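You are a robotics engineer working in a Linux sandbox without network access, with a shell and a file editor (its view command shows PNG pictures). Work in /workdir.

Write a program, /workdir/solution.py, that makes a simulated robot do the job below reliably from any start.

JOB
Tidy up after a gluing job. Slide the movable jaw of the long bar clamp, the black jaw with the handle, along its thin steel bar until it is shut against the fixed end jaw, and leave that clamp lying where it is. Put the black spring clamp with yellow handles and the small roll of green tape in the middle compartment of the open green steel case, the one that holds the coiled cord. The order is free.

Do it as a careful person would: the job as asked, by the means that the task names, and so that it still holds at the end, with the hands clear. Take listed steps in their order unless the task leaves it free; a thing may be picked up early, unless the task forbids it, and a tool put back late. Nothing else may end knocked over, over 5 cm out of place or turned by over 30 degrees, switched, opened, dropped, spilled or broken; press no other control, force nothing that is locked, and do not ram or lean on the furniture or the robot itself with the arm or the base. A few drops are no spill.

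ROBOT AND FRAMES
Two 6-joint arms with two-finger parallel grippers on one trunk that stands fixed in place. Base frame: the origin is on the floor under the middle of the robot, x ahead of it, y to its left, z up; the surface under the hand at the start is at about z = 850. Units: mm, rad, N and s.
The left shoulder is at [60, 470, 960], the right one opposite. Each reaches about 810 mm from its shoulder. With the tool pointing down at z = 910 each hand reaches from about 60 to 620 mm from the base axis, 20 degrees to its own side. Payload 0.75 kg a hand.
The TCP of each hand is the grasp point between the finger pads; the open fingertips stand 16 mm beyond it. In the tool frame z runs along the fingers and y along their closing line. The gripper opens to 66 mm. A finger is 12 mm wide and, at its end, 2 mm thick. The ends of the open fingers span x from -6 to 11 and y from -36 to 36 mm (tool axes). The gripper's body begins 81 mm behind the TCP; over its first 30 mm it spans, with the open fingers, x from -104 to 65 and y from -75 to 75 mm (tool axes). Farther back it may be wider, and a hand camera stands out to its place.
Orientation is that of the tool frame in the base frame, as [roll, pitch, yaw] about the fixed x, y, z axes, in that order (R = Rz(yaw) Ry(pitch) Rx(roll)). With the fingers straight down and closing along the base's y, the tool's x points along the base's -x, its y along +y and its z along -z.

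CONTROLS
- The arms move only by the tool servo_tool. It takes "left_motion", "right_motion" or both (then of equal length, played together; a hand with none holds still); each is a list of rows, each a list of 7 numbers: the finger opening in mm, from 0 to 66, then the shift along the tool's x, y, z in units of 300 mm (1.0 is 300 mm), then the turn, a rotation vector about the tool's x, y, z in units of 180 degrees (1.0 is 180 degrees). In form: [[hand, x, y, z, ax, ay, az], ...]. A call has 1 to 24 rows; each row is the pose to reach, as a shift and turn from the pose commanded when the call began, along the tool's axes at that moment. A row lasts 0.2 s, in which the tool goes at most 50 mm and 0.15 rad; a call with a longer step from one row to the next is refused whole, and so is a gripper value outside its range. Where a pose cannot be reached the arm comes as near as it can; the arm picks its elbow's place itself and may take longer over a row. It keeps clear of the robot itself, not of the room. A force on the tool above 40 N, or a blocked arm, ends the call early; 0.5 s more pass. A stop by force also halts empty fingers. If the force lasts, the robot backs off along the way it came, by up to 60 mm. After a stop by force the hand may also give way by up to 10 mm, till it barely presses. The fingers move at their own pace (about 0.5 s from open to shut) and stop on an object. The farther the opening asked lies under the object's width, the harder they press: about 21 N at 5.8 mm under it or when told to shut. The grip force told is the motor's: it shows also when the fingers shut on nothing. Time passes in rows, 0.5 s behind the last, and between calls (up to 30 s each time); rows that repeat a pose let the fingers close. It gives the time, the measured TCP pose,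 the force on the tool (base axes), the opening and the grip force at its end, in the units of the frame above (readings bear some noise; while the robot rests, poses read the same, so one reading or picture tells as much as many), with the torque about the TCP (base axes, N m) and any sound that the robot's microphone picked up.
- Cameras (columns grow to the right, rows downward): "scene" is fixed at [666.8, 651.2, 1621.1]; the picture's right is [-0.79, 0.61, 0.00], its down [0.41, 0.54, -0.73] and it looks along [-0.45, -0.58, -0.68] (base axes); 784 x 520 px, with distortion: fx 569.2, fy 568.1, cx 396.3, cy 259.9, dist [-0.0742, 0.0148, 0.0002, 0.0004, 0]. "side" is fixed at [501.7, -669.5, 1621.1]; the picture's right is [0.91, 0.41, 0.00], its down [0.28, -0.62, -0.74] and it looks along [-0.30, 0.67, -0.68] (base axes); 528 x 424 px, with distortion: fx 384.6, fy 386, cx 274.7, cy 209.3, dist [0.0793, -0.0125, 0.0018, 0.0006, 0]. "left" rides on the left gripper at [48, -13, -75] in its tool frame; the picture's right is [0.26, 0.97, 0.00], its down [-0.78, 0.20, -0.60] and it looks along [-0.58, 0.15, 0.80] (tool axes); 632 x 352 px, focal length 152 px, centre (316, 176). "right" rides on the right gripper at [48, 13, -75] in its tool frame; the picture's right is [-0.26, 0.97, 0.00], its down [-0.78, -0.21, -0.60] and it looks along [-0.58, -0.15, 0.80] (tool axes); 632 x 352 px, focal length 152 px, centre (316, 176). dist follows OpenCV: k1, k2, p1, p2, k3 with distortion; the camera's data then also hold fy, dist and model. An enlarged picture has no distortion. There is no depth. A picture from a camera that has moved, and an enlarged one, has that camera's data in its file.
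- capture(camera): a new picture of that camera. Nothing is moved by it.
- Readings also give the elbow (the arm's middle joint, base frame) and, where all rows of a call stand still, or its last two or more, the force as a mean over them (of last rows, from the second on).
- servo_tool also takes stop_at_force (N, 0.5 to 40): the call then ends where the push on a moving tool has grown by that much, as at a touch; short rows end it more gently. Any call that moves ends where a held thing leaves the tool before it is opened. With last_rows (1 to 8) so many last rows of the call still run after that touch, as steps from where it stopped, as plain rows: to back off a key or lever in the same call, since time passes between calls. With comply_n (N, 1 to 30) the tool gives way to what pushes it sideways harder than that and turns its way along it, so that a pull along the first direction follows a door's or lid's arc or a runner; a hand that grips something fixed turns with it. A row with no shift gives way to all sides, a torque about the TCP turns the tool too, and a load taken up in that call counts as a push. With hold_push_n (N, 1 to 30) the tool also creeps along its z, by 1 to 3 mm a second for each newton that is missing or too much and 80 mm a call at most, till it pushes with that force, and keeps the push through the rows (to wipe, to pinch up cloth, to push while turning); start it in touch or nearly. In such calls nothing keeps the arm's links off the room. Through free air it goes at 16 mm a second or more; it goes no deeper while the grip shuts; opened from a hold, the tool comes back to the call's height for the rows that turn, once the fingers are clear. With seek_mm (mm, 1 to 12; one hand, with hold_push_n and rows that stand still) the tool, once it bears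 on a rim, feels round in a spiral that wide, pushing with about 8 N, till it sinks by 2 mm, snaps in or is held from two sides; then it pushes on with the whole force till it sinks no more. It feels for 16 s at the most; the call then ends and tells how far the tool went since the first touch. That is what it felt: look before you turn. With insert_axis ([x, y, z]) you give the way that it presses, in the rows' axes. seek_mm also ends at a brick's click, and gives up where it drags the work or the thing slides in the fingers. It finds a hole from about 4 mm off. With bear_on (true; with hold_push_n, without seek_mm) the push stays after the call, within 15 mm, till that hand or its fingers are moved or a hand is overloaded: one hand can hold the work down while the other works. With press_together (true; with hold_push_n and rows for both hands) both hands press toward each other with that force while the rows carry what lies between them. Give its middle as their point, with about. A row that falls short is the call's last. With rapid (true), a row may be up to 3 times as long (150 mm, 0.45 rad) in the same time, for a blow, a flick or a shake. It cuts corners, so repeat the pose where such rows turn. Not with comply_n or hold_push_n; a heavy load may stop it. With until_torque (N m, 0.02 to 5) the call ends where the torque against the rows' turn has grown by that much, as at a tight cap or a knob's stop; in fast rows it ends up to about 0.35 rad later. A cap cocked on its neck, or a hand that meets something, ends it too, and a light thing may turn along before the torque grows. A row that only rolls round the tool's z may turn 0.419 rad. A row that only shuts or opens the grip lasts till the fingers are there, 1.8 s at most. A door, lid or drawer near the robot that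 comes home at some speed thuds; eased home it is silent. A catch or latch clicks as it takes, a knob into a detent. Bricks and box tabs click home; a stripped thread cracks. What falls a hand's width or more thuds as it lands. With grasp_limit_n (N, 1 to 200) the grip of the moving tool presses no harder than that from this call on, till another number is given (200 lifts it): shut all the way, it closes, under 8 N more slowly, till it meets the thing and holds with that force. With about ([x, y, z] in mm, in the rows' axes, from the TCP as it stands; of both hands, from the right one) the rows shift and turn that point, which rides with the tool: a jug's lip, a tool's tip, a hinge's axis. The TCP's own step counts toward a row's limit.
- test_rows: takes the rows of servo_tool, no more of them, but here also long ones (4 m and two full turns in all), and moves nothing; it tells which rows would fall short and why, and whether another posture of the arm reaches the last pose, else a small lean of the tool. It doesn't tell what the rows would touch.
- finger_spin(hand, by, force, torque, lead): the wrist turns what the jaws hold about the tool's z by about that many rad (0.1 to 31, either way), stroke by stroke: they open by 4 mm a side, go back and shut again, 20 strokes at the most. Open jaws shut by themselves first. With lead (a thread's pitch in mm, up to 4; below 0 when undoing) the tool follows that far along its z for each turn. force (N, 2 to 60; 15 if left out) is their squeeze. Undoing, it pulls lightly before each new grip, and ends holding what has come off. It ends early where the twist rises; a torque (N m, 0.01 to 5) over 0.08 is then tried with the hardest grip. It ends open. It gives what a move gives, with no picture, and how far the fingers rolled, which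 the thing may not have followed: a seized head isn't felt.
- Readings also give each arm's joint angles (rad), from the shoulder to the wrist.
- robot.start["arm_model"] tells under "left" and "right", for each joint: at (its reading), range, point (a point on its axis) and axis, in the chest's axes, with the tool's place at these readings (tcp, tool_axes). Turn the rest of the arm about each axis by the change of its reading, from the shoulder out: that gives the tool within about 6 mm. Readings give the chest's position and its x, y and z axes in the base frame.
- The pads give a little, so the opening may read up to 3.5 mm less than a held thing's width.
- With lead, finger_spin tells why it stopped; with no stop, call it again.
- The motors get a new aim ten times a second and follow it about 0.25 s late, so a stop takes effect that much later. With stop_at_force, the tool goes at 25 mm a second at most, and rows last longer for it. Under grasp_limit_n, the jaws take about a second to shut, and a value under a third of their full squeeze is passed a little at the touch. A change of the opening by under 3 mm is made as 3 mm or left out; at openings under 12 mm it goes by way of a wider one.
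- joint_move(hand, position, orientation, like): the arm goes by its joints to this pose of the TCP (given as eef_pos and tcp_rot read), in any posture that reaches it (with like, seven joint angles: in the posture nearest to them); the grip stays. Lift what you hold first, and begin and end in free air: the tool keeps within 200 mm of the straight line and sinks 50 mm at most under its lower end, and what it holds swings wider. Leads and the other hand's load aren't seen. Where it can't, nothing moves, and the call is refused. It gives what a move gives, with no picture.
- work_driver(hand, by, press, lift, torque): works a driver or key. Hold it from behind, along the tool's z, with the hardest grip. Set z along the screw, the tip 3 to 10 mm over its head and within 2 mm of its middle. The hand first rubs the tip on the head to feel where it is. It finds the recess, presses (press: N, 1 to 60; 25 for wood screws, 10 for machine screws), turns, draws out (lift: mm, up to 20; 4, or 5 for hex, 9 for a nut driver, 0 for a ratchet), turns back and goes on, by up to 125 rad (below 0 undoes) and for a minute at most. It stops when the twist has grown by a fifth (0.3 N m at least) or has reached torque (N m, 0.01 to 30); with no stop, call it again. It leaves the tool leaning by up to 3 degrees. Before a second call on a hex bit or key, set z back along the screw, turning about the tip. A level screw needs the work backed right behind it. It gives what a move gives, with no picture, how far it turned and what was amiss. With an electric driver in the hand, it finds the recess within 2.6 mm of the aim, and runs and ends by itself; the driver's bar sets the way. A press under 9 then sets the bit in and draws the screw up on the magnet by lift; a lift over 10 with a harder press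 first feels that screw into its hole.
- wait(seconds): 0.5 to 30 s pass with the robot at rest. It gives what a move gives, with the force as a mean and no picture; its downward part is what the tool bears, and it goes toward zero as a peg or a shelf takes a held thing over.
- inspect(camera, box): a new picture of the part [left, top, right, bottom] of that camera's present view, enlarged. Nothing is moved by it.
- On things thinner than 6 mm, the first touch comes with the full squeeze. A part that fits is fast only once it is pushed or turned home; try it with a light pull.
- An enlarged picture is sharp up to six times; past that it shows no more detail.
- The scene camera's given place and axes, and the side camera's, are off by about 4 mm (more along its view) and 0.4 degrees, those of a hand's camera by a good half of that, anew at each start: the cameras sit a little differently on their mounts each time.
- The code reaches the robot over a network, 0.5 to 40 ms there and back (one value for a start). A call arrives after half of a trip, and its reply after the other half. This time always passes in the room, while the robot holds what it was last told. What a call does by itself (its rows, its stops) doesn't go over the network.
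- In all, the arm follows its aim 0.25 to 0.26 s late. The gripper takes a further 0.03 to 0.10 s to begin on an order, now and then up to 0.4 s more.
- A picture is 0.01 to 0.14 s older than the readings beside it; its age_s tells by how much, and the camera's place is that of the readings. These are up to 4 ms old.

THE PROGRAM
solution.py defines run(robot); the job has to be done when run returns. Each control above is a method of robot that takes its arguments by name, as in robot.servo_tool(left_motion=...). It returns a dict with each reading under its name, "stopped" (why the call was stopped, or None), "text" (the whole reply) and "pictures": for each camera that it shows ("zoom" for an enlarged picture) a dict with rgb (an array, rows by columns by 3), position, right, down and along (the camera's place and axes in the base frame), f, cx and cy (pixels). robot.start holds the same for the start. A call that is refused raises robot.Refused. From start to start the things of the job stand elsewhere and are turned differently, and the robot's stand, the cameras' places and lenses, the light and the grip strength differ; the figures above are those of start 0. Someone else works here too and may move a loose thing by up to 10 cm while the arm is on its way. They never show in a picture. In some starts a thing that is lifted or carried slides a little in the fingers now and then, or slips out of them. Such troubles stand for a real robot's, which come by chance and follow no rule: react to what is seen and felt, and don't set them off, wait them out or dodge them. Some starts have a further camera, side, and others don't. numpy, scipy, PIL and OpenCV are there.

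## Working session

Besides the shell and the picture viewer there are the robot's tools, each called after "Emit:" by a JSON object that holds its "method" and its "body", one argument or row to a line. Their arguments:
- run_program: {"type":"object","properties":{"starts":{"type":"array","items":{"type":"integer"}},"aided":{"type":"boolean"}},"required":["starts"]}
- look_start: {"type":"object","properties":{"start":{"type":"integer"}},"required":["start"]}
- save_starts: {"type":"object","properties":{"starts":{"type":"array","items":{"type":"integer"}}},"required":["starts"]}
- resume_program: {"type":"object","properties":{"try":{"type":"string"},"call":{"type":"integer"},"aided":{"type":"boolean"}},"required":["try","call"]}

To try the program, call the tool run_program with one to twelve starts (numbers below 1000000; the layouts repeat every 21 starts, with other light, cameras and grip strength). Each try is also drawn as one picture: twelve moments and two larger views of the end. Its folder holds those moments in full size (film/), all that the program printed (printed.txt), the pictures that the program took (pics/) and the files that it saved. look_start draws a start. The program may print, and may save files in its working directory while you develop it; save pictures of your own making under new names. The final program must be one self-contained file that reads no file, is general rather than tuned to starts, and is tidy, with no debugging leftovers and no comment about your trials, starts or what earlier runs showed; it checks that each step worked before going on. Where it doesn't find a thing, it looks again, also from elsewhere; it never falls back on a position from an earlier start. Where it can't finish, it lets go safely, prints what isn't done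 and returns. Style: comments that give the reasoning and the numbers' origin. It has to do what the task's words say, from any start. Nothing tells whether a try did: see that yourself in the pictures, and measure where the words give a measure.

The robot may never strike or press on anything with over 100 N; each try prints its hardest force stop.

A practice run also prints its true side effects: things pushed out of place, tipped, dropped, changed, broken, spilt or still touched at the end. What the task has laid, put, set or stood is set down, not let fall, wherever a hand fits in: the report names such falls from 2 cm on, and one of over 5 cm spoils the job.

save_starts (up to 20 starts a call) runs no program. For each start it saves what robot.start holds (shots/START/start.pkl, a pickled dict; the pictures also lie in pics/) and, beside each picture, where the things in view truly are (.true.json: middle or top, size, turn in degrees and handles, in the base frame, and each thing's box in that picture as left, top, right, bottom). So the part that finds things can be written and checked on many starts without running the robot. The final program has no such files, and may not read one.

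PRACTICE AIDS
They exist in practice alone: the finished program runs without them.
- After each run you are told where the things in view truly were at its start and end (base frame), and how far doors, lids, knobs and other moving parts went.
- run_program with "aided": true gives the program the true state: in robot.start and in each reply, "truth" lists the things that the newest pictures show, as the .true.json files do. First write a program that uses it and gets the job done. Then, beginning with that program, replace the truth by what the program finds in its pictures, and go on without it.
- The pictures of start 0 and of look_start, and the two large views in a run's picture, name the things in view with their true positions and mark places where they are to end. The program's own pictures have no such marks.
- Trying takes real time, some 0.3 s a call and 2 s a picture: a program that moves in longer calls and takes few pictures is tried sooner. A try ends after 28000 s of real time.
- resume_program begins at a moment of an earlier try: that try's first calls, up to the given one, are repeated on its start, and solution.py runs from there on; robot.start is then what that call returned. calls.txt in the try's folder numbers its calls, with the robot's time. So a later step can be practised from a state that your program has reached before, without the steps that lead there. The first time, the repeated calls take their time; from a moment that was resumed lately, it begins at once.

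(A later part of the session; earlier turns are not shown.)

```bash
cd /workdir && sed -n 1,200p runs/015_start230/log.txt | grep -n "" | sed -n '8,20p;30,135p' | cut -c1-190
```

```text
8:mv l t=15.3 by [ 237.7 -206.2 -147.5] to [[367.4  22.2 950. ] yaw -50 lean [-0.9 -0.6]] err [-4.1  1.7  5.4] 0.6d F [-13.6  20.4  -6.2] w 34.0 q7 0.10 st 569   
9:mv l t=16.0 by [ 4.1 -1.7 -5.4] to [[367.4  22.2 950. ] yaw -50 lean [-0.9 -0.6]] err [ 1.2 -2.6 -0.4] 0.4d F [-16.3  22.3  -7. ] w 34.0 q7 0.09 st 574   
10:look l #0 fix=True d [  2.7 -18.4  -1.8] [-3.2 -1.4 -1.9] off [  2.7 -18.4  -1.8] tw [-3.2 -1.4 -1.9]
11:  * follow_loose  tape P(385.0,37.0,0.0d,g0.0,z850) -> S(P(385.5,37.0,0.0d,g0.0,z850) m=0.94 sh=1.00) 0.0s
12:mv l t=17.6 by [ -3.4  21.  -42.8] to [[367.9  22.2 905. ] yaw -50 lean [ 0. -0.]] err [ 3.3 -2.2  5.1] 0.9d F [-0.6  0.8  3.7] w 34.0 q7 0.11 st 561   
13:mv l t=18.3 by [-3.3  2.2 -5.1] to [[367.9  22.2 905. ] yaw -50 lean [ 0. -0.]] err [ 0.9  1.9 -3.1] 0.5d F [ 5.8 -7.   4.3] w 34.0 q7 0.12 st 558   
14:mv l t=19.0 by [-0.9 -1.9  3.1] to [[367.9  22.2 905. ] yaw -50 lean [ 0. -0.]] err [-0.3  1.1 -3.1] 0.6d F [-5.6  6.  -0.8] w 34.0 q7 0.12 st 558   
15:look l #1 fix=True d [ 0.1 -0.4 -0.5] [-0.1  0.2  0.1] off [  2.8 -18.8  -2.4] tw [-3.4 -1.2 -1.8]
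16:  * follow_loose  tape P(385.5,37.0,0.0d,g0.0,z850) -> S(P(385.5,37.0,0.0d,g0.0,z850) m=0.93 sh=0.79) 0.0s
17:mv l t=20.4 by [  0.1  -0.3 -12. ] to [[367.8  22.6 889.3] yaw -50 lean [ 0. -0.]] err [ 0.9 -0.8  3.2] 0.3d F [ 5.7 -6.1  4.6] w 34.0 q7 0.12 st 555   
18:mv l t=21.4 by [ -0.8   0.6 -12. ] to [[367.8  22.4 880.5] yaw -50 lean [ 0. -0.]] err [-0.5 -0.4  2.8] 0.5d F [ 3.  -3.6  6.1] w 34.0 q7 0.12 st 551   
19:mv l t=22.3 by [  0.5   0.2 -11.3] to [[367.9  22.2 872. ] yaw -50 lean [ 0. -0.]] err [-1.   0.4 -1.2] 0.3d F [-3.3  4.5  3.3] w 34.0 q7 0.12 st 550   
20:grip l 0.0 -> 13.6 33.3 [[367.1  22.2 869.7] yaw -50 lean [ 0.1 -0.1]]
30:mv l t=33.5 by [ -0.    0.5 -12. ] to [[455.7 410.8 976.1] yaw 90 lean [-0.   0.1]] err [ 2.1 -1.1  4.1] 0.5d F [ 2.7 -0.1  6.3] w 13.6 q7 1.71 st 465   
31:mv l t=34.4 by [ -2.1   1.4 -12. ] to [[455.7 411.1 968.2] yaw 90 lean [-0.   0.1]] err [ 0.8 -1.4  0.4] 0.5d F [ 2.8 -0.2  6.7] w 13.6 q7 1.70 st 459   
32:mv l t=35.3 by [ -0.9   1.8 -12. ] to [[455.7 411.6 956.6] yaw 90 lean [-0.   0.1]] err [ 0.8 -0.2 -0.5] 0.4d F [ 2.5 -1.5  5.1] w 13.6 q7 1.70 st 453   
33:mv l t=36.2 by [ -0.8   0.7 -12. ] to [[455.7 412.1 944.1] yaw 90 lean [-0.   0.1]] err [-0.2  0.4  0.2] 0.4d F [ 3.2 -0.3  5.2] w 13.6 q7 1.70 st 448   
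34:mv l t=37.2 by [  0.2   0.1 -12. ] to [[455.6 412.5 932.3] yaw 90 lean [-0.   0.1]] err [-1.5  0.2  0.1] 0.3d F [ 2.5 -0.4  5.6] w 13.6 q7 1.70 st 441   
35:mv l t=37.9 by [ 1.5  0.1 -6.7] to [[455.6 412.8 925.7] yaw 90 lean [-0.   0.1]] err [ 0.3 -0.1 -0.1] 0.2d F [ 3.  -1.1  5.8] w 13.6 q7 1.71 st 441   
36:mv l t=39.0 by [ 3.1 21.8  0.1] to [[459.  434.5 925.7] yaw 90 lean [-0.   0.1]] err [-1.5 -0.4 -2. ] 0.6d F [-5.9 -1.8  1.2] w 13.6 q7 1.66 st 441   
37:mv l t=39.9 by [  0.4   0.1 -12. ] to [[458.  434.2 911.7] yaw 90 lean [-0.   0.1]] err [1.5 1.4 1.8] 0.4d F [ 2.4 -1.1  6.4] w 13.6 q7 1.65 st 437   
38:mv l t=40.9 by [ -1.1  -1.3 -12. ] to [[458.4 434.3 901.5] yaw 90 lean [-0.   0.1]] err [0.2 1.3 0.9] 0.4d F [2.9 0.8 6.8] w 13.6 q7 1.65 st 432   
39:mv l t=41.8 by [  0.2  -1.2 -12. ] to [[458.8 434.5 890.4] yaw 90 lean [-0.   0.1]] err [ 0.5 -1.2 -0.3] 0.3d F [4.4 0.5 6.5] w 13.6 q7 1.66 st 431   
40:mv l t=42.5 by [-0.2  1.3 -6.4] to [[459.  434.5 883.7] yaw 90 lean [-0.   0.1]] err [ 0.2 -1.5  0. ] 0.3d F [4.  0.3 6.8] w 13.6 q7 1.66 st 427   
41:grip l 25.6 -> 25.5 0.1 [[458.8 433.2 882. ] yaw 90 lean [0.2 0.1]]
42:mv l t=44.7 by [ 0.1 -0.  43. ] to [[458.9 433.2 925. ] yaw 90 lean [0.2 0.1]] err [ -6.    0.8 -17. ] 2.3d F [ -1.3  -0.8 -10.2] w 25.8 q7 1.66 st 437   
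43:mv l t=45.7 by [ 6.  -0.8 17. ] to [[458.9 433.2 925. ] yaw 90 lean [0.2 0.1]] err [0.2 0.6 0.2] 0.4d F [-0.4  1.5 -9.2] w 25.5 q7 1.66 st 443   
44:  * release left -> None 0.0s
45:  * put left tape G([[-18.5 -14.8  19.7] yaw -50 lean [ 0.1 -0.1]] o34 w16) P(435.3,431.2,139.6d,g0.0,z864) -> None 0.3s
46:mv l t=47.0 by [ 0.  0. 15.] to [[459.1 433.8 940.2] yaw 90 lean [0.5 0.3]] err [ 0.9 -0.2  0.6] 0.3d F [ 0.5 -0.2 -7.6] w 65.5 q7 1.66 st 449   
47:mv l t=50.7 by [-31.2 -52.2 131.2] to [[ 428.8  381.4 1072. ] yaw -14 lean [ 0. -0.]] err [-0.9  0.1  0.4] 1.0d F [-1.3  1.  -8.9] w 65.5 q7 0.01 st 496   
48:look l #3 fix=False d [0. 0. 0.] [0. 0. 0.] off [  2.8 -18.8  -2.4] tw [-1.6 -3.2 -1.8]
49:  * missing  -> ['spring clamp'] 0.2s
50:  * plan spring clamp -> left G([[-28.2  21.6  25.9] yaw -11 lean [ 21.6 -39.2]] o32 w13) P(450.0,90.0,0.0d,g0.0,z850) 2.5s
51:mv l t=55.5 by [ 136.5 -258.6 -103.5] to [[564.3 122.9 968.9] yaw -10 lean [ 20.3 -41.7]] err [-1.9 -0.6 14.9] 1.5d F [-17.7  19.2  -4.2] w 31.5 q7 0.75 st 571   
52:mv l t=56.2 by [  1.9   0.6 -14.9] to [[564.3 122.9 968.9] yaw -10 lean [ 20.3 -41.7]] err [-0.2 -1.6  1.4] 0.8d F [-17.4  18.8  -3.3] w 31.5 q7 0.77 st 574   
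53:mv l t=57.0 by [  0.2   1.6 -16.4] to [[564.3 122.9 953.9] yaw -10 lean [ 20.7 -40.9]] err [-0.1 -1.7  3.4] 0.9d F [ 3.2 -4.2  5.5] w 31.5 q7 0.78 st 573   
54:look l #4 fix=True d [-1.3  0.1 -0.8] [ 1.7  2.  -1.7] off [  1.4 -18.7  -3.1] tw [-1.  -0.3 -3.5]
55:  * follow_loose  spring clamp P(593.0,118.0,0.0d,g0.0,z850) -> S(P(594.0,116.0,-0.4d,g0.0,z850) m=0.71 sh=0.50) 0.0s
56:mv l t=58.4 by [  2.4  -0.2 -47.7] to [[565.4 121.2 908.9] yaw -11 lean [ 21.3 -39.3]] err [0.6 0.3 0.1] 0.4d F [ 2.9 -5.2  5.6] w 31.5 q7 0.85 st 569   
57:look l #5 fix=True d [-0.8  0.2  0.3] [-0.3  0.2 -0.2] off [  0.7 -18.4  -2.8] tw [-1.3 -0.2 -3.7]
58:  * follow_loose  spring clamp P(594.0,116.0,-0.4d,g0.0,z850) -> S(P(594.5,116.0,-0.4d,g0.0,z850) m=0.70 sh=0.53) 0.0s
59:mv l t=59.7 by [  0.5   5.8 -12. ] to [[565.6 127.5 897.3] yaw -11 lean [ 21.3 -39.3]] err [ 0.2 -1.  -0.6] 0.1d F [-0.9  0.1  4.1] w 31.5 q7 0.89 st 564   
60:mv l t=60.6 by [  0.3   7.1 -12. ] to [[566.1 133.6 884.7] yaw -11 lean [ 21.3 -39.3]] err [-1.   0.9 -4.9] 0.5d F [ 6.8 -6.8  2.8] w 31.5 q7 0.92 st 557   
61:mv l t=61.4 by [ 1.3  3.3 -3.9] to [[566.5 137.8 875.9] yaw -11 lean [ 21.3 -39.3]] err [-1.  -1.1 -2.1] 0.5d F [ 10.  -14.1   5.2] w 31.3 q7 0.94 st 554   
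62:grip l 0.0 -> 20.2 32.7 [[565.7 136.5 873.2] yaw -12 lean [ 21.4 -39.8]]
63:grip l 32.0 -> 31.5 0.1 [[566.  137.9 874.1] yaw -12 lean [ 21.7 -39.7]]
64:mv l t=65.0 by [ -0.8 -22.2  43. ] to [[565.1 115.7 917.1] yaw -12 lean [ 21.7 -39.7]] err [1.6 4.4 1.5] 0.5d F [-18.1  20.8  -1.5] w 32.2 q7 0.84 st 573   
65:mv l t=65.8 by [-1.6 -4.4 -1.5] to [[565.1 115.7 917.1] yaw -12 lean [ 21.7 -39.7]] err [ 1.1 -0.6  0.4] 0.1d F [-17.9  21.1  -1.9] w 32.2 q7 0.83 st 576   
66:  * release left 32 -> None 0.0s
67:  ! take the fingers didn't get hold as they should
68:  ! pick the fingers didn't get hold as they should
69:PRINT Setback: the fingers didn't get hold as they should.
70:  * let_go  -> None 0.0s
71:  * plan spring clamp -> left G([[-28.2  21.6  25.9] yaw -11 lean [ 21.6 -39.2]] o32 w13) P(450.0,90.0,-0.4d,g0.0,z850) 2.5s
72:mv l t=69.1 by [ 0.  0. 30.] to [[566.3 115.1 947.5] yaw -10 lean [ 20.4 -42.2]] err [  0.3  -0.5 -21.3] 2.1d F [ 19.9 -20.9  -1.1] w 32.2 q7 0.84 st 575   
73:mv l t=69.9 by [-0.3  0.5 21.3] to [[566.3 115.1 947.5] yaw -10 lean [ 20.4 -42.2]] err [-1.   0.5  0.8] 0.4d F [ 21.3 -21.7   0.4] w 32.2 q7 0.86 st 571   
74:mv l t=70.6 by [0.6 5.6 5.6] to [[565.9 121.2 953.9] yaw -10 lean [ 20.4 -41. ]] err [-2.9 -2.  -4.1] 0.9d F [-1.5  0.2 -8.5] w 32.2 q7 0.83 st 572   
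75:mv l t=71.5 by [2.9 2.  4.1] to [[565.9 121.2 953.9] yaw -10 lean [ 20.4 -41. ]] err [ 0.2 -0.8  0.3] 0.2d F [ 0.3  0.4 -7.9] w 32.2 q7 0.81 st 574   
76:look l #6 fix=True d [0.6 0.3 0.1] [0.3 0.1 0.1] off [  1.3 -18.1  -2.6] tw [-1.  -0.1 -3.6]
77:  * follow_loose  spring clamp P(594.5,116.0,-0.4d,g0.0,z850) -> S(P(594.0,116.0,-0.4d,g0.0,z850) m=0.72 sh=0.50) 0.0s
78:mv l t=72.9 by [ -1.3   0.4 -45.4] to [[565.4 121.2 908.9] yaw -11 lean [ 21.3 -39.3]] err [ 2.  -2.2 30. ] 2.9d F [ 2.7 -4.3  4. ] w 32.2 q7 0.86 st 571   
79:mv l t=73.6 by [ -2.    2.2 -30. ] to [[565.4 121.2 908.9] yaw -11 lean [ 21.3 -39.3]] err [ 0.3 -0.  -1.1] 0.4d F [ 3.2 -4.4  4.6] w 32.2 q7 0.87 st 569   
80:look l #7 fix=True d [-1.   0.1 -0.6] [-0.5 -0.3 -0.1] off [  0.2 -18.   -3.2] tw [-1.5 -0.4 -3.7]
81:  * follow_loose  spring clamp P(594.0,116.0,-0.4d,g0.0,z850) -> S(P(594.0,117.0,-0.0d,g0.0,z850) m=0.73 sh=0.54) 0.0s
82:mv l t=74.9 by [  0.5   6.7 -12. ] to [[565.1 127.8 895.3] yaw -11 lean [ 21.6 -39.2]] err [ 0.4  0.6 -1.1] 0.3d F [ 5.1 -7.1  3.7] w 32.2 q7 0.88 st 565   
83:mv l t=75.8 by [  0.1   6.6 -12. ] to [[565.6 135.1 882.2] yaw -11 lean [ 21.6 -39.2]] err [-0.9  0.4 -5.4] 0.6d F [ 7.6 -9.   3. ] w 32.2 q7 0.92 st 558   
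84:grip l 0.0 -> 18.4 33.4 [[565.  136.  875.9] yaw -11 lean [ 21.6 -39. ]]
85:grip l 32.0 -> 32.4 0.0 [[564.6 137.3 875.9] yaw -11 lean [ 22.  -38.8]]
86:mv l t=79.4 by [ -0.8 -22.1  43. ] to [[563.9 115.1 918.9] yaw -11 lean [ 22.  -38.8]] err [0.5 2.5 4.3] 0.6d F [-18.4  20.2  -0.9] w 32.4 q7 0.82 st 577   
87:  * release left 32 -> None 0.0s
88:  ! take the fingers didn't get hold as they should
89:  ! pick the fingers didn't get hold as they should
90:PRINT Setback: the fingers didn't get hold as they should.
91:  * let_go  -> None 0.0s
92:  * plan spring clamp -> left G([[-28.2  21.6  25.9] yaw -11 lean [ 21.6 -39.2]] o32 w13) P(450.0,90.0,-0.0d,g0.0,z850) 1.7s
93:mv l t=81.9 by [ 0.  0. 15.] to [[564.3 117.7 938.2] yaw -10 lean [ 20.7 -40.6]] err [  0.2  -0.9 -16.6] 1.5d F [ 19.2 -20.7   0.3] w 32.4 q7 0.84 st 576   
94:mv l t=82.6 by [-0.2  0.9 16.6] to [[564.3 117.7 938.2] yaw -10 lean [ 20.7 -40.6]] err [ 0.1 -1.  -6. ] 0.6d F [ 21.9 -22.4   0. ] w 32.4 q7 0.84 st 574   
95:mv l t=83.3 by [ 0.9  5.2 21.8] to [[565.3 121.9 953.9] yaw -10 lean [ 20.7 -40.9]] err [-1.  -2.4  1.1] 0.6d F [ 19.7 -21.4  -0.1] w 32.4 q7 0.82 st 574   
96:look l #8 fix=True d [ 1.1 -0.2 -0.3] [0.4 0.2 0. ] off [  1.4 -18.3  -3.6] tw [-1.  -0.1 -3.6]
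97:  * follow_loose  spring clamp P(594.0,117.0,-0.0d,g0.0,z850) -> S(P(594.0,116.5,-0.0d,g0.0,z850) m=0.71 sh=0.50) 0.0s
98:mv l t=84.6 by [ -0.1   2.2 -45.8] to [[565.3 121.4 908.9] yaw -11 lean [ 21.6 -39.2]] err [ 0.2  0.1 25.4] 2.3d F [ 3.  -4.8  4.8] w 32.4 q7 0.87 st 569   
99:mv l t=85.3 by [ -0.2  -0.1 -25.4] to [[565.3 121.4 908.9] yaw -11 lean [ 21.6 -39.2]] err [-0.8  1.3 -2.5] 0.3d F [-10.2  10.8   0.4] w 32.4 q7 0.87 st 568   
100:look l #9 fix=True d [-1.  -0.1  0.7] [-0.4 -0.1  0. ] off [  0.4 -18.3  -2.8] tw [-1.5 -0.3 -3.6]
101:  * follow_loose  spring clamp P(594.0,116.5,-0.0d,g0.0,z850) -> S(P(594.0,116.5,-0.0d,g0.0,z850) m=0.73 sh=0.62) 0.0s
102:mv l t=86.4 by [  0.9   5.9 -12. ] to [[564.5 128.6 895.2] yaw -11 lean [ 21.6 -39.2]] err [ 0.7 -2.3  2. ] 0.3d F [ 4.  -4.6  4.8] w 32.4 q7 0.89 st 565   
103:mv l t=87.5 by [  0.    7.3 -12. ] to [[565.2 133.5 885.2] yaw -11 lean [ 21.6 -39.2]] err [-0.1  0.9 -3.9] 0.3d F [ 5.4 -7.1  4.1] w 32.4 q7 0.92 st 558   
104:mv l t=88.3 by [ 0.8  3.6 -5.4] to [[565.9 138.1 875.9] yaw -11 lean [ 21.6 -39.2]] err [-1.2 -0.5 -0.5] 0.6d F [ 6.1 -8.6  2.6] w 32.4 q7 0.93 st 556   
105:grip l 0.0 -> 19.3 33.1 [[564.9 137.6 875.3] yaw -11 lean [ 21.9 -39.1]]
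106:grip l 32.0 -> 32.4 0.2 [[565.8 137.9 875.1] yaw -11 lean [ 21.8 -39.1]]
107:mv l t=91.8 by [ -0.8 -22.   43. ] to [[565.  115.9 918.1] yaw -11 lean [ 21.8 -39.1]] err [1.7 4.  1.1] 0.2d F [-18.2  21.2  -1.1] w 32.4 q7 0.82 st 576   
108:mv l t=92.6 by [-1.7 -4.  -1.1] to [[565.  115.9 918.1] yaw -11 lean [ 21.8 -39.1]] err [-0.3 -0.5  0.2] 0.2d F [-18.8  22.5  -0.6] w 32.4 q7 0.82 st 577   
109:  * release left 32 -> None 0.0s
110:  ! take the fingers didn't get hold as they should
111:  ! pick the fingers didn't get hold as they should
112:PRINT Setback: the fingers didn't get hold as they should.
113:  * let_go  -> None 0.0s
114:  * plan spring clamp -> left G([[-28.2  21.6  25.9] yaw -11 lean [ 21.6 -39.2]] o32 w13) P(450.0,90.0,-0.0d,g0.0,z850) 2.6s
115:mv l t=95.9 by [ 0.  0. 15.] to [[564.7 115.4 933.3] yaw -10 lean [ 21.1 -40.8]] err [ -0.7   0.4 -21.4] 1.9d F [ 20.7 -22.1  -0.6] w 32.4 q7 0.85 st 575   
116:mv l t=96.6 by [ 0.7 -0.4 21.4] to [[564.7 115.4 933.3] yaw -10 lean [ 21.1 -40.8]] err [ 0.1 -0.5 -1.5] 0.2d F [ 20.8 -23.2   0.2] w 32.4 q7 0.85 st 574   
117:mv l t=97.3 by [ 0.6  6.6 22.1] to [[565.3 121.4 953.9] yaw -10 lean [ 20.7 -40.9]] err [-1.3 -2.6  2.3] 0.8d F [ 17.5 -19.4   0.1] w 32.4 q7 0.83 st 573   
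118:mv l t=98.0 by [ 1.3  2.6 -2.3] to [[565.3 121.4 953.9] yaw -10 lean [ 20.7 -40.9]] err [-1.5  1.5  0.6] 0.5d F [-6.8  5.2 -6.7] w 32.4 q7 0.81 st 573   
119:look l #10 fix=True d [1.1 0.5 0.1] [ 0.3  0.1 -0.1] off [  1.5 -17.9  -2.7] tw [-1.1 -0.2 -3.7]
120:  * follow_loose  spring clamp P(594.0,116.5,-0.0d,g0.0,z850) -> S(P(594.0,116.5,-0.9d,g0.0,z850) m=0.70 sh=0.50) 0.1s
121:mv l t=99.5 by [  0.4  -1.6 -45.7] to [[565.4 121.9 908.9] yaw -12 lean [ 21.  -39.5]] err [ 1.7 -1.5 23.8] 2.4d F [ 2.5 -4.   5.1] w 32.4 q7 0.86 st 569   
122:mv l t=100.3 by [ -1.7   1.5 -23.8] to [[565.4 121.9 908.9] yaw -12 lean [ 21.  -39.5]] err [ 0.7  0.1 -2.1] 0.1d F [-4.6  3.   3.7] w 32.4 q7 0.86 st 568   
123:look l #11 fix=True d [-1.4 -0.5 -0.4] [-0.4 -0.4  0.3] off [  0.1 -18.3  -3.1] tw [-1.5 -0.6 -3.4]
124:  * follow_loose  spring clamp P(594.0,116.5,-0.9d,g0.0,z850) -> S(P(595.0,117.5,-0.9d,g0.0,z850) m=0.72 sh=0.62) 0.0s
125:mv l t=101.6 by [  1.    7.1 -12. ] to [[565.7 128.6 894.4] yaw -12 lean [ 21.  -39.5]] err [ 0.3 -0.5 -2.1] 0.1d F [ 5.8 -7.5  5.2] w 32.4 q7 0.88 st 563   
126:mv l t=102.7 by [  0.8   8.9 -12. ] to [[566.8 137.  880.3] yaw -12 lean [ 21.  -39.5]] err [-1.3  0.1 -4.8] 0.7d F [  9.4 -10.8   1.6] w 32.4 q7 0.91 st 555   
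127:grip l 0.0 -> 19.1 32.9 [[565.6 137.5 874.7] yaw -12 lean [ 21.3 -39.1]]
128:grip l 32.0 -> 32.0 0.0 [[565.6 137.8 873.7] yaw -12 lean [ 21.3 -39.1]]
129:mv l t=106.3 by [ -1.3 -22.2  43. ] to [[564.3 115.6 916.7] yaw -12 lean [ 21.3 -39.1]] err [-1.2  4.2 -0.6] 0.4d F [-14.3  15.4  -1.9] w 32.2 q7 0.81 st 572   
130:mv l t=107.0 by [ 1.2 -4.2  0.6] to [[564.3 115.6 916.7] yaw -12 lean [ 21.3 -39.1]] err [ 0.9 -0.5  6.7] 0.8d F [-19.5  21.8  -2.6] w 32.2 q7 0.80 st 577   
131:  * release left 32 -> None 0.0s
132:  ! take the fingers didn't get hold as they should
133:  ! pick the fingers didn't get hold as they should
134:PRINT Setback: the fingers didn't get hold as they should.
135:  * let_go  -> None 0.0s
```

View /workdir/runs/015_start230/film.png

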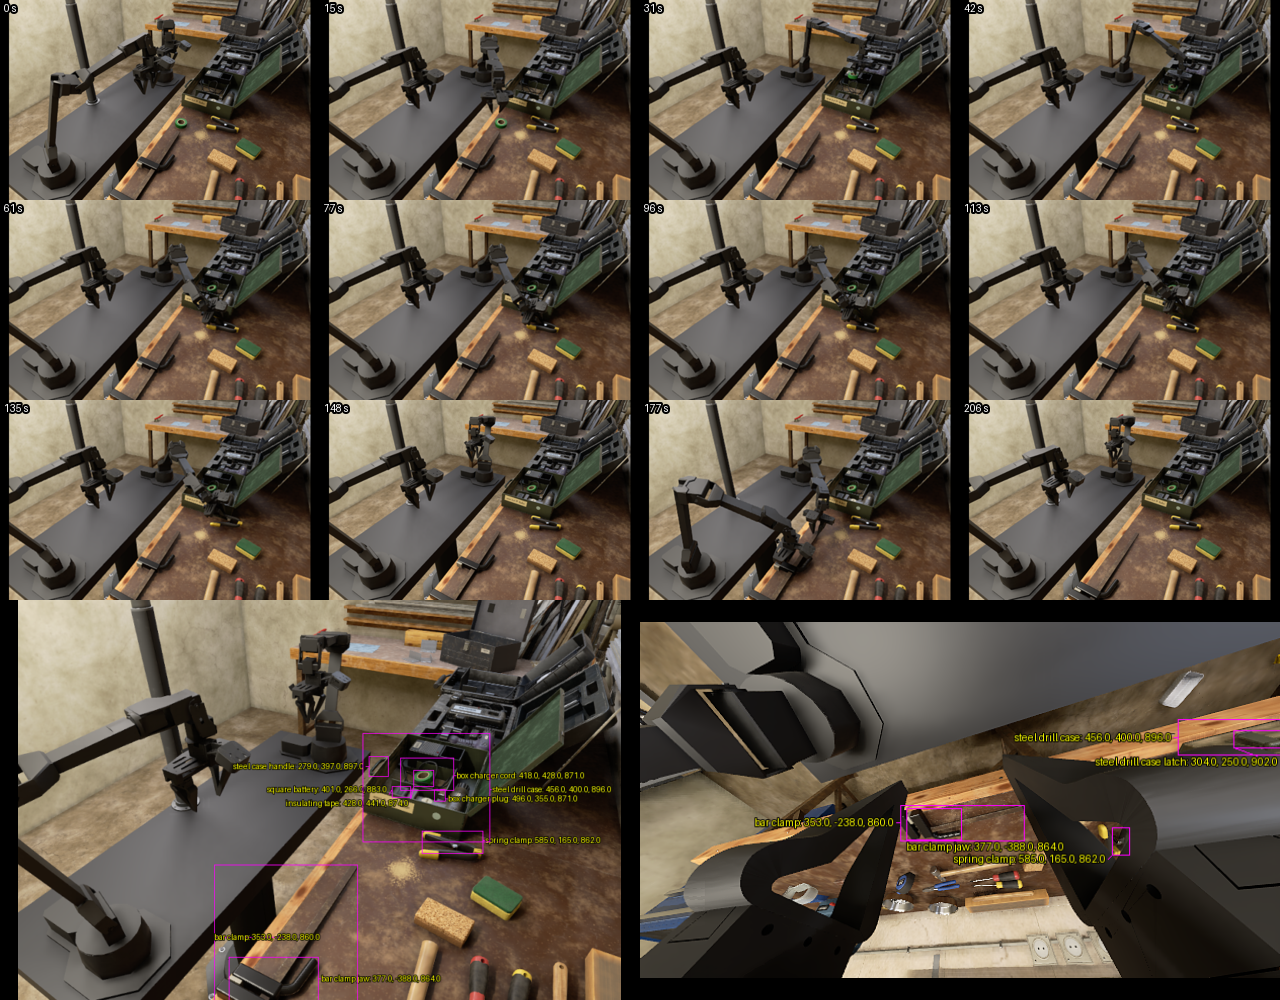

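```bash
cd /workdir && sed -n 136,200p runs/015_start230/log.txt | cut -c1-180 | sed -n '1p;12,42p'; echo; echo ==217; grep -n "PRINT\|take \|^look\|plan \|follow_loose\|find_loose\|put " runs/015_start217/log.txt | cut -c1-170 | sed -n '12,62p'
```

```text
  * plan spring clamp -> left G([[-28.2  21.6  25.9] yaw -11 lean [ 21.6 -39.2]] o32 w13) P(450.0,90.0,-0.9d,g0.0,z850) 2.6s
mv l t=116.4 by [  0.6   5.9 -12. ] to [[566.7 128.9 897.4] yaw -12 lean [ 21.  -39.5]] err [-0.5 -1.1 -0.4] 0.6d F [ 3.3 -4.6  4.8] w 32.2 q7 0.87 st 564   
mv l t=117.5 by [  1.1   7.3 -12. ] to [[567.3 135.1 885. ] yaw -12 lean [ 21.  -39.5]] err [-0.3  0.6 -7.1] 0.3d F [ 7.5 -9.5  2.2] w 32.2 q7 0.92 st 555   
grip l 0.0 -> 17.7 33.7 [[567.5 136.1 878.1] yaw -12 lean [ 21.2 -39.6]]
  * take left G([[-28.2  21.6  25.9] yaw -11 lean [ 21.6 -39.2]] o32 w13) P(595.5,117.6,-0.9d,g0.0,z850) -> None 0.0s
  * pick left spring clamp G([[-28.2  21.6  25.9] yaw -11 lean [ 21.6 -39.2]] o32 w13) -> P(595.5,117.6,-0.9d,g0.0,z850) 1.0s
mv l t=120.0 by [ 0.  0. 90.] to [[567.5 136.1 968.1] yaw -12 lean [ 21.2 -39.6]] err [ -0.6   0.8 -23.6] 2.5d F [-1.4  0.3 -9.4] w 14.0 q7 0.75 st 571   
mv l t=120.7 by [ 0.6 -0.8 23.6] to [[567.5 136.1 968.1] yaw -12 lean [ 21.2 -39.6]] err [-0.9  0.1 -1.1] 0.2d F [ 3.8 -2.7 -6.4] w 14.0 q7 0.75 st 571   
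mv l t=122.4 by [-144.6  -27.7    1.1] to [[422.  108.5 968.1] yaw -12 lean [ 21.2 -39.6]] err [ 3.2 -1.2  7.6] 1.4d F [ 10.9 -19.   -2.3] w 14.0 q7 1.04 st 510   
mv l t=123.2 by [-3.2  1.2 -7.6] to [[422.  108.5 968.1] yaw -12 lean [ 21.2 -39.6]] err [-0.5 -0.1  4.1] 0.5d F [  8.7 -14.4  -1.4] w 14.0 q7 1.03 st 509   
mv l t=124.1 by [  0.5   0.1 -39.1] to [[422.  108.5 933.1] yaw -12 lean [ 21.2 -39.6]] err [-2.1  0.6 15.3] 1.3d F [ 2.1 -2.7  5.3] w 14.0 q7 1.10 st 498   
mv l t=124.8 by [  2.1  -0.6 -15.3] to [[422.  108.5 933.1] yaw -12 lean [ 21.2 -39.6]] err [-1.1 -1.1 -0.9] 0.6d F [-0.9 -0.9  3.5] w 14.0 q7 1.10 st 498   
look l #14 fix=True d [-1.2 -0.8 -3.2] [ 1.1  2.2 -1.2] off [  1.2 -19.4  -5.6] tw [-1.7  0.8 -3.3]
  * follow_loose  spring clamp P(446.7,86.8,-3.5d,g0.0,z901) -> None 0.0s
mv l t=126.0 by [  1.4   1.1 -12. ] to [[421.  107.7 917. ] yaw -12 lean [ 21.2 -39.6]] err [ 1.3  0.7 -0.1] 0.4d F [ 1.5 -3.   4.2] w 14.0 q7 1.18 st 495   
mv l t=127.0 by [-0.3  0.1 -8.8] to [[422.  108.5 908.1] yaw -12 lean [ 21.2 -39.6]] err [ 0.4  1.5 -0. ] 0.5d F [ 1.5 -3.4  3.9] w 14.0 q7 1.21 st 491   
mv l t=127.9 by [ -0.2  -0.6 -12. ] to [[422.2 109.4 896.1] yaw -12 lean [ 21.2 -39.6]] err [2.3 1.2 5.1] 0.5d F [ 0.  -2.6 11. ] w 14.0 q7 1.22 st 489   
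  ! put the spring clamp met something on its way down
mv l t=129.0 by [ 0.  0. 75.] to [[424.5 110.7 976.2] yaw -12 lean [ 21.3 -40. ]] err [ -2.4   1.2 -29.2] 2.8d F [ 0.9  1.3 -9.7] w 14.0 q7 1.09 st 502   
mv l t=129.9 by [ 2.4 -1.2 29.2] to [[424.5 110.7 976.2] yaw -12 lean [ 21.3 -40. ]] err [-0.4 -1.6  0.5] 0.2d F [ 0.2  1.3 -8.7] w 14.0 q7 1.07 st 509   
mv l t=131.7 by [143.4  27.   -0.5] to [[567.5 136.1 976.2] yaw -12 lean [ 21.2 -39.6]] err [-3.5 -0.9 22.5] 2.1d F [-19.7  18.6  -6.3] w 14.0 q7 0.72 st 574   
mv l t=132.4 by [  3.5   0.9 -22.5] to [[567.5 136.1 976.2] yaw -12 lean [ 21.2 -39.6]] err [-0.1 -1.5 -0.5] 0.4d F [-10.3   9.5  -1. ] w 14.0 q7 0.72 st 575   
mv l t=133.3 by [  0.1   1.5 -42.6] to [[567.5 136.1 933.1] yaw -12 lean [ 21.2 -39.6]] err [ 1.7 -0.6  4.7] 0.1d F [ 2.9 -4.4  4.6] w 14.0 q7 0.81 st 566   
look l #15 fix=True d [-0.6 -0.4  4.2] [ 1.5 -0.5 -0.3] off [  0.3 -18.7   1.4] tw [ 0.2 -0.6 -4. ]
  * follow_loose  spring clamp P(596.4,116.2,-1.6d,g0.0,z914) -> None 0.0s
mv l t=134.5 by [ -0.4   0.3 -12. ] to [[568.2 135.5 930. ] yaw -12 lean [ 21.2 -39.6]] err [ 1.1  0.8 -2. ] 0.6d F [ 4.3 -6.5  2.4] w 14.0 q7 0.84 st 562   
mv l t=135.4 by [ -1.5  -0.3 -12. ] to [[567.7 135.9 916. ] yaw -12 lean [ 21.2 -39.6]] err [ 1.1 -1.1  1.1] 0.4d F [ 1.9 -4.5  3.9] w 14.0 q7 0.86 st 562   
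mv l t=136.3 by [-1.4  1.3 -9. ] to [[567.5 136.1 908.1] yaw -12 lean [ 21.2 -39.6]] err [-0.5  0.9 -1.9] 0.3d F [ 5.8 -8.1  5.1] w 13.8 q7 0.88 st 557   
mv l t=137.3 by [  0.2  -0.4 -12. ] to [[567.2 136.6 894.2] yaw -12 lean [ 21.2 -39.6]] err [ 1.1  0.3 10.8] 0.6d F [-0.1 -2.1 11. ] w 13.8 q7 0.90 st 556   
  ! put the spring clamp met something on its way down
PRINT Setback: the spring clamp met something on its way down.
mv l t=138.2 by [  0.   0. -12.] to [[568.3 136.9 893. ] yaw -12 lean [ 20.9 -40. ]] err [1.5 1.5 8.7] 1.2d F [-4.4 -0.4 17. ] w 14.3 q7 0.93 st 555   

==217
45:look l #3 fix=False d [0. 0. 0.] [0. 0. 0.] off [-14.8   5.9   1.2] tw [-1.5  0.7  3.9]
47:  * plan spring clamp -> left G([[-23.3  28.7  24.6] yaw 169 lean [-21.9  -7.5]] o32 w13) P(410.0,50.0,95.7d,g0.0,z850) 2.8s
52:look l #4 fix=True d [ 2.1  1.3 -0.2] [-1.2  0.3 -0.4] off [-12.7   7.2   1. ] tw [-2.3  1.5  3.5]
53:  * follow_loose  spring clamp P(545.0,40.5,55.7d,g0.0,z850) -> S(P(546.0,40.0,54.4d,g0.0,z850) m=0.80 sh=0.57) 0.0s
57:look l #5 fix=True d [-0.3  0.9 -0.6] [-0.1 -0.1  0.2] off [-13.    8.1   0.3] tw [-2.4  1.4  3.7]
58:  * follow_loose  spring clamp P(546.0,40.0,54.4d,g0.0,z850) -> S(P(547.0,41.6,54.4d,g0.0,z850) m=0.78 sh=0.65) 0.0s
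64:  * take left G([[-23.3  28.7  24.6] yaw 169 lean [-21.9  -7.5]] o32 w13) P(547.0,41.6,54.4d,g0.0,z850) -> None 0.0s
68:  ! put the left hand was stopped, as the held thing left the tool
69:PRINT Setback: the left hand was stopped, as the held thing left the tool.
79:look l #6 fix=True d [-3.8 15.8 25.2] [1.2 0.8 0.3] off [-17.6  23.   25.9] tw [-1.   1.3  4.1]
84:  * find_loose  spring clamp -> S(P(534.5,38.0,42.4d,g0.0,z850) m=0.70 sh=1.00) 0.7s
85:  * plan spring clamp -> left G([[-23.3  28.7  24.6] yaw 169 lean [-21.9  -7.5]] o32 w13) P(390.0,50.0,62.4d,g0.0,z850) 1.8s
89:look l #7 fix=True d [0.4 0.4 0.9] [-0.1  0.3 -0.1] off [-12.6   8.6   1.3] tw [-2.5  1.7  3.5]
90:  * follow_loose  spring clamp P(534.5,38.0,42.4d,g0.0,z850) -> S(P(536.5,38.0,42.9d,g0.0,z850) m=0.82 sh=0.53) 0.0s
92:look l #8 fix=True d [-0.1 -0.7 -0.2] [ 0.2 -0.2  0.3] off [-12.7   7.9   1.1] tw [-2.4  1.5  3.8]
93:  * follow_loose  spring clamp P(536.5,38.0,42.9d,g0.0,z850) -> S(P(538.5,39.0,42.9d,g0.0,z850) m=0.81 sh=0.63) 0.0s
96:look l #9 fix=True d [-0.3  0.4 -0.6] [-0.1  0.1  0. ] off [-13.1   8.2   0.6] tw [-2.4  1.6  3.9]
97:  * follow_loose  spring clamp P(538.5,39.0,42.9d,g0.0,z850) -> S(P(538.0,39.0,42.9d,g0.0,z850) m=0.77 sh=0.64) 0.0s
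103:  * take left G([[-23.3  28.7  24.6] yaw 169 lean [-21.9  -7.5]] o32 w13) P(538.0,39.0,42.9d,g0.0,z850) -> None 0.0s
111:look l #10 fix=True d [-0.1  1.6 -0.1] [-0.9  0.3  0. ] off [-14.6   8.    1.2] tw [-2.   1.8  3.9]
112:  * follow_loose  spring clamp P(388.4,52.5,-297.3d,g0.0,z909) -> None 0.0s
123:  * put left spring clamp G([[-23.5  28.3  22.3] yaw 169 lean [-22.2  -7.5]] o32 w13) P(390.0,50.0,62.4d,g0.0,z850) -> None 0.6s
124:  * plan spring clamp -> left G([[10.  0. 22.] yaw 180 lean [-0. -0.]] o66 w54) P(339.6,333.7,6.0d,g0.0,z862) 0.1s
128:look l #11 fix=True d [ 0.6 -1.1  1.1] [ 0.8 -0.3 -0.3] off [-14.    6.9   2.3] tw [-1.3  1.3  3.7]
129:  * follow_loose  spring clamp P(390.0,50.0,62.4d,g0.0,z850) -> S(P(386.0,51.0,58.6d,g0.0,z850) m=0.83 sh=0.81) 0.0s
133:look l #12 fix=True d [-0.1  0.1  0.1] [ 0.3 -0.   0.3] off [-14.1   7.    2.4] tw [-1.   1.3  4. ]
134:  * follow_loose  spring clamp P(386.0,51.0,58.6d,g0.0,z850) -> S(P(385.0,51.5,58.2d,g0.0,z850) m=0.82 sh=1.00) 0.0s
140:  * take left G([[10.  0. 22.] yaw 180 lean [-0. -0.]] o66 w54) P(385.0,51.5,58.2d,g0.0,z850) -> None 0.0s
147:look l #13 fix=False d [0. 0. 0.] [0. 0. 0.] off [-17.6  23.   25.9] tw [-0.9  1.3  4.1]
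148:  * follow_loose  spring clamp P(351.3,352.3,-354.2d,g0.0,z971) -> S(P(349.3,351.8,-352.5d,g0.0,z971) m=0.84 sh=0.90) 0.0s
157:  ! put the spring clamp met something on its way down
163:look l #14 fix=True d [-0.4 -0.9 -0. ] [ 0.2 -0.1 -0. ] off [-14.5   6.2   2.4] tw [-0.9  1.1  4. ]
164:  * follow_loose  spring clamp P(383.6,51.2,-301.5d,g0.0,z906) -> S(P(381.2,47.2,-301.5d,g0.0,z906) m=0.87 sh=0.85) 0.0s
174:  * put left spring clamp G([[10.1  0.3 20.8] yaw 180 lean [0.2 0.2]] o66 w54) P(385.0,51.5,58.2d,g0.0,z850) -> None 0.7s
175:PRINT Setback: the spring clamp met something on its way down.
177:  * plan spring clamp -> left G([[10.  0. 22.] yaw 180 lean [-0. -0.]] o66 w54) P(339.6,333.7,6.0d,g0.0,z862) 0.1s
180:look l #15 fix=True d [-0.1  0.5 -1.1] [-0.3  0.  -0. ] off [-14.7   6.7   1.3] tw [-1.1  1.2  3.9]
181:  * follow_loose  spring clamp P(385.0,51.5,58.2d,g0.0,z850) -> S(P(385.0,54.0,59.9d,g0.0,z850) m=0.82 sh=1.00) 0.0s
185:look l #16 fix=True d [0.5 0.2 0.7] [-0.   0.1  0. ] off [-14.1   6.9   2. ] tw [-1.2  1.3  4. ]
186:  * follow_loose  spring clamp P(385.0,54.0,59.9d,g0.0,z850) -> S(P(385.5,54.0,59.9d,g0.0,z850) m=0.82 sh=0.98) 0.0s
192:  * take left G([[10.  0. 22.] yaw 180 lean [-0. -0.]] o66 w54) P(385.5,54.0,59.9d,g0.0,z850) -> None 0.0s
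198:look l #17 fix=False d [0. 0. 0.] [0. 0. 0.] off [-17.6  23.   25.9] tw [-0.9  1.3  4.1]
199:  * follow_loose  spring clamp P(352.8,353.1,-354.2d,g0.0,z969) -> S(P(352.3,354.6,-354.2d,g0.0,z969) m=0.83 sh=0.85) 0.0s
209:  ! put the spring clamp met something on its way down
215:look l #18 fix=True d [-0.2 -0.3  0.6] [ 0.  -0.  -0.1] off [-14.3   6.6   2.5] tw [-1.1  1.3  3.9]
216:  * follow_loose  spring clamp P(385.0,53.9,-300.1d,g0.0,z907) -> S(P(384.0,53.9,-300.1d,g0.0,z907) m=0.87 sh=0.85) 0.0s
227:  * put left spring clamp G([[ 8.4  0.7 21.4] yaw 179 lean [0.1 0.2]] o66 w54) P(385.5,54.0,59.9d,g0.0,z850) -> None 0.4s
228:PRINT Setback: the spring clamp met something on its way down.
230:  * plan spring clamp -> left G([[10.  0. 22.] yaw 180 lean [-0. -0.]] o66 w54) P(339.6,333.7,6.0d,g0.0,z862) 0.0s
233:look l #19 fix=True d [-0.1 -0.1 -1.2] [-0.1 -0.1  0. ] off [-14.4   6.5   1.4] tw [-1.2  1.2  3.9]
234:  * follow_loose  spring clamp P(385.5,54.0,59.9d,g0.0,z850) -> S(P(386.5,55.0,60.3d,g0.0,z850) m=0.81 sh=1.00) 0.0s
```

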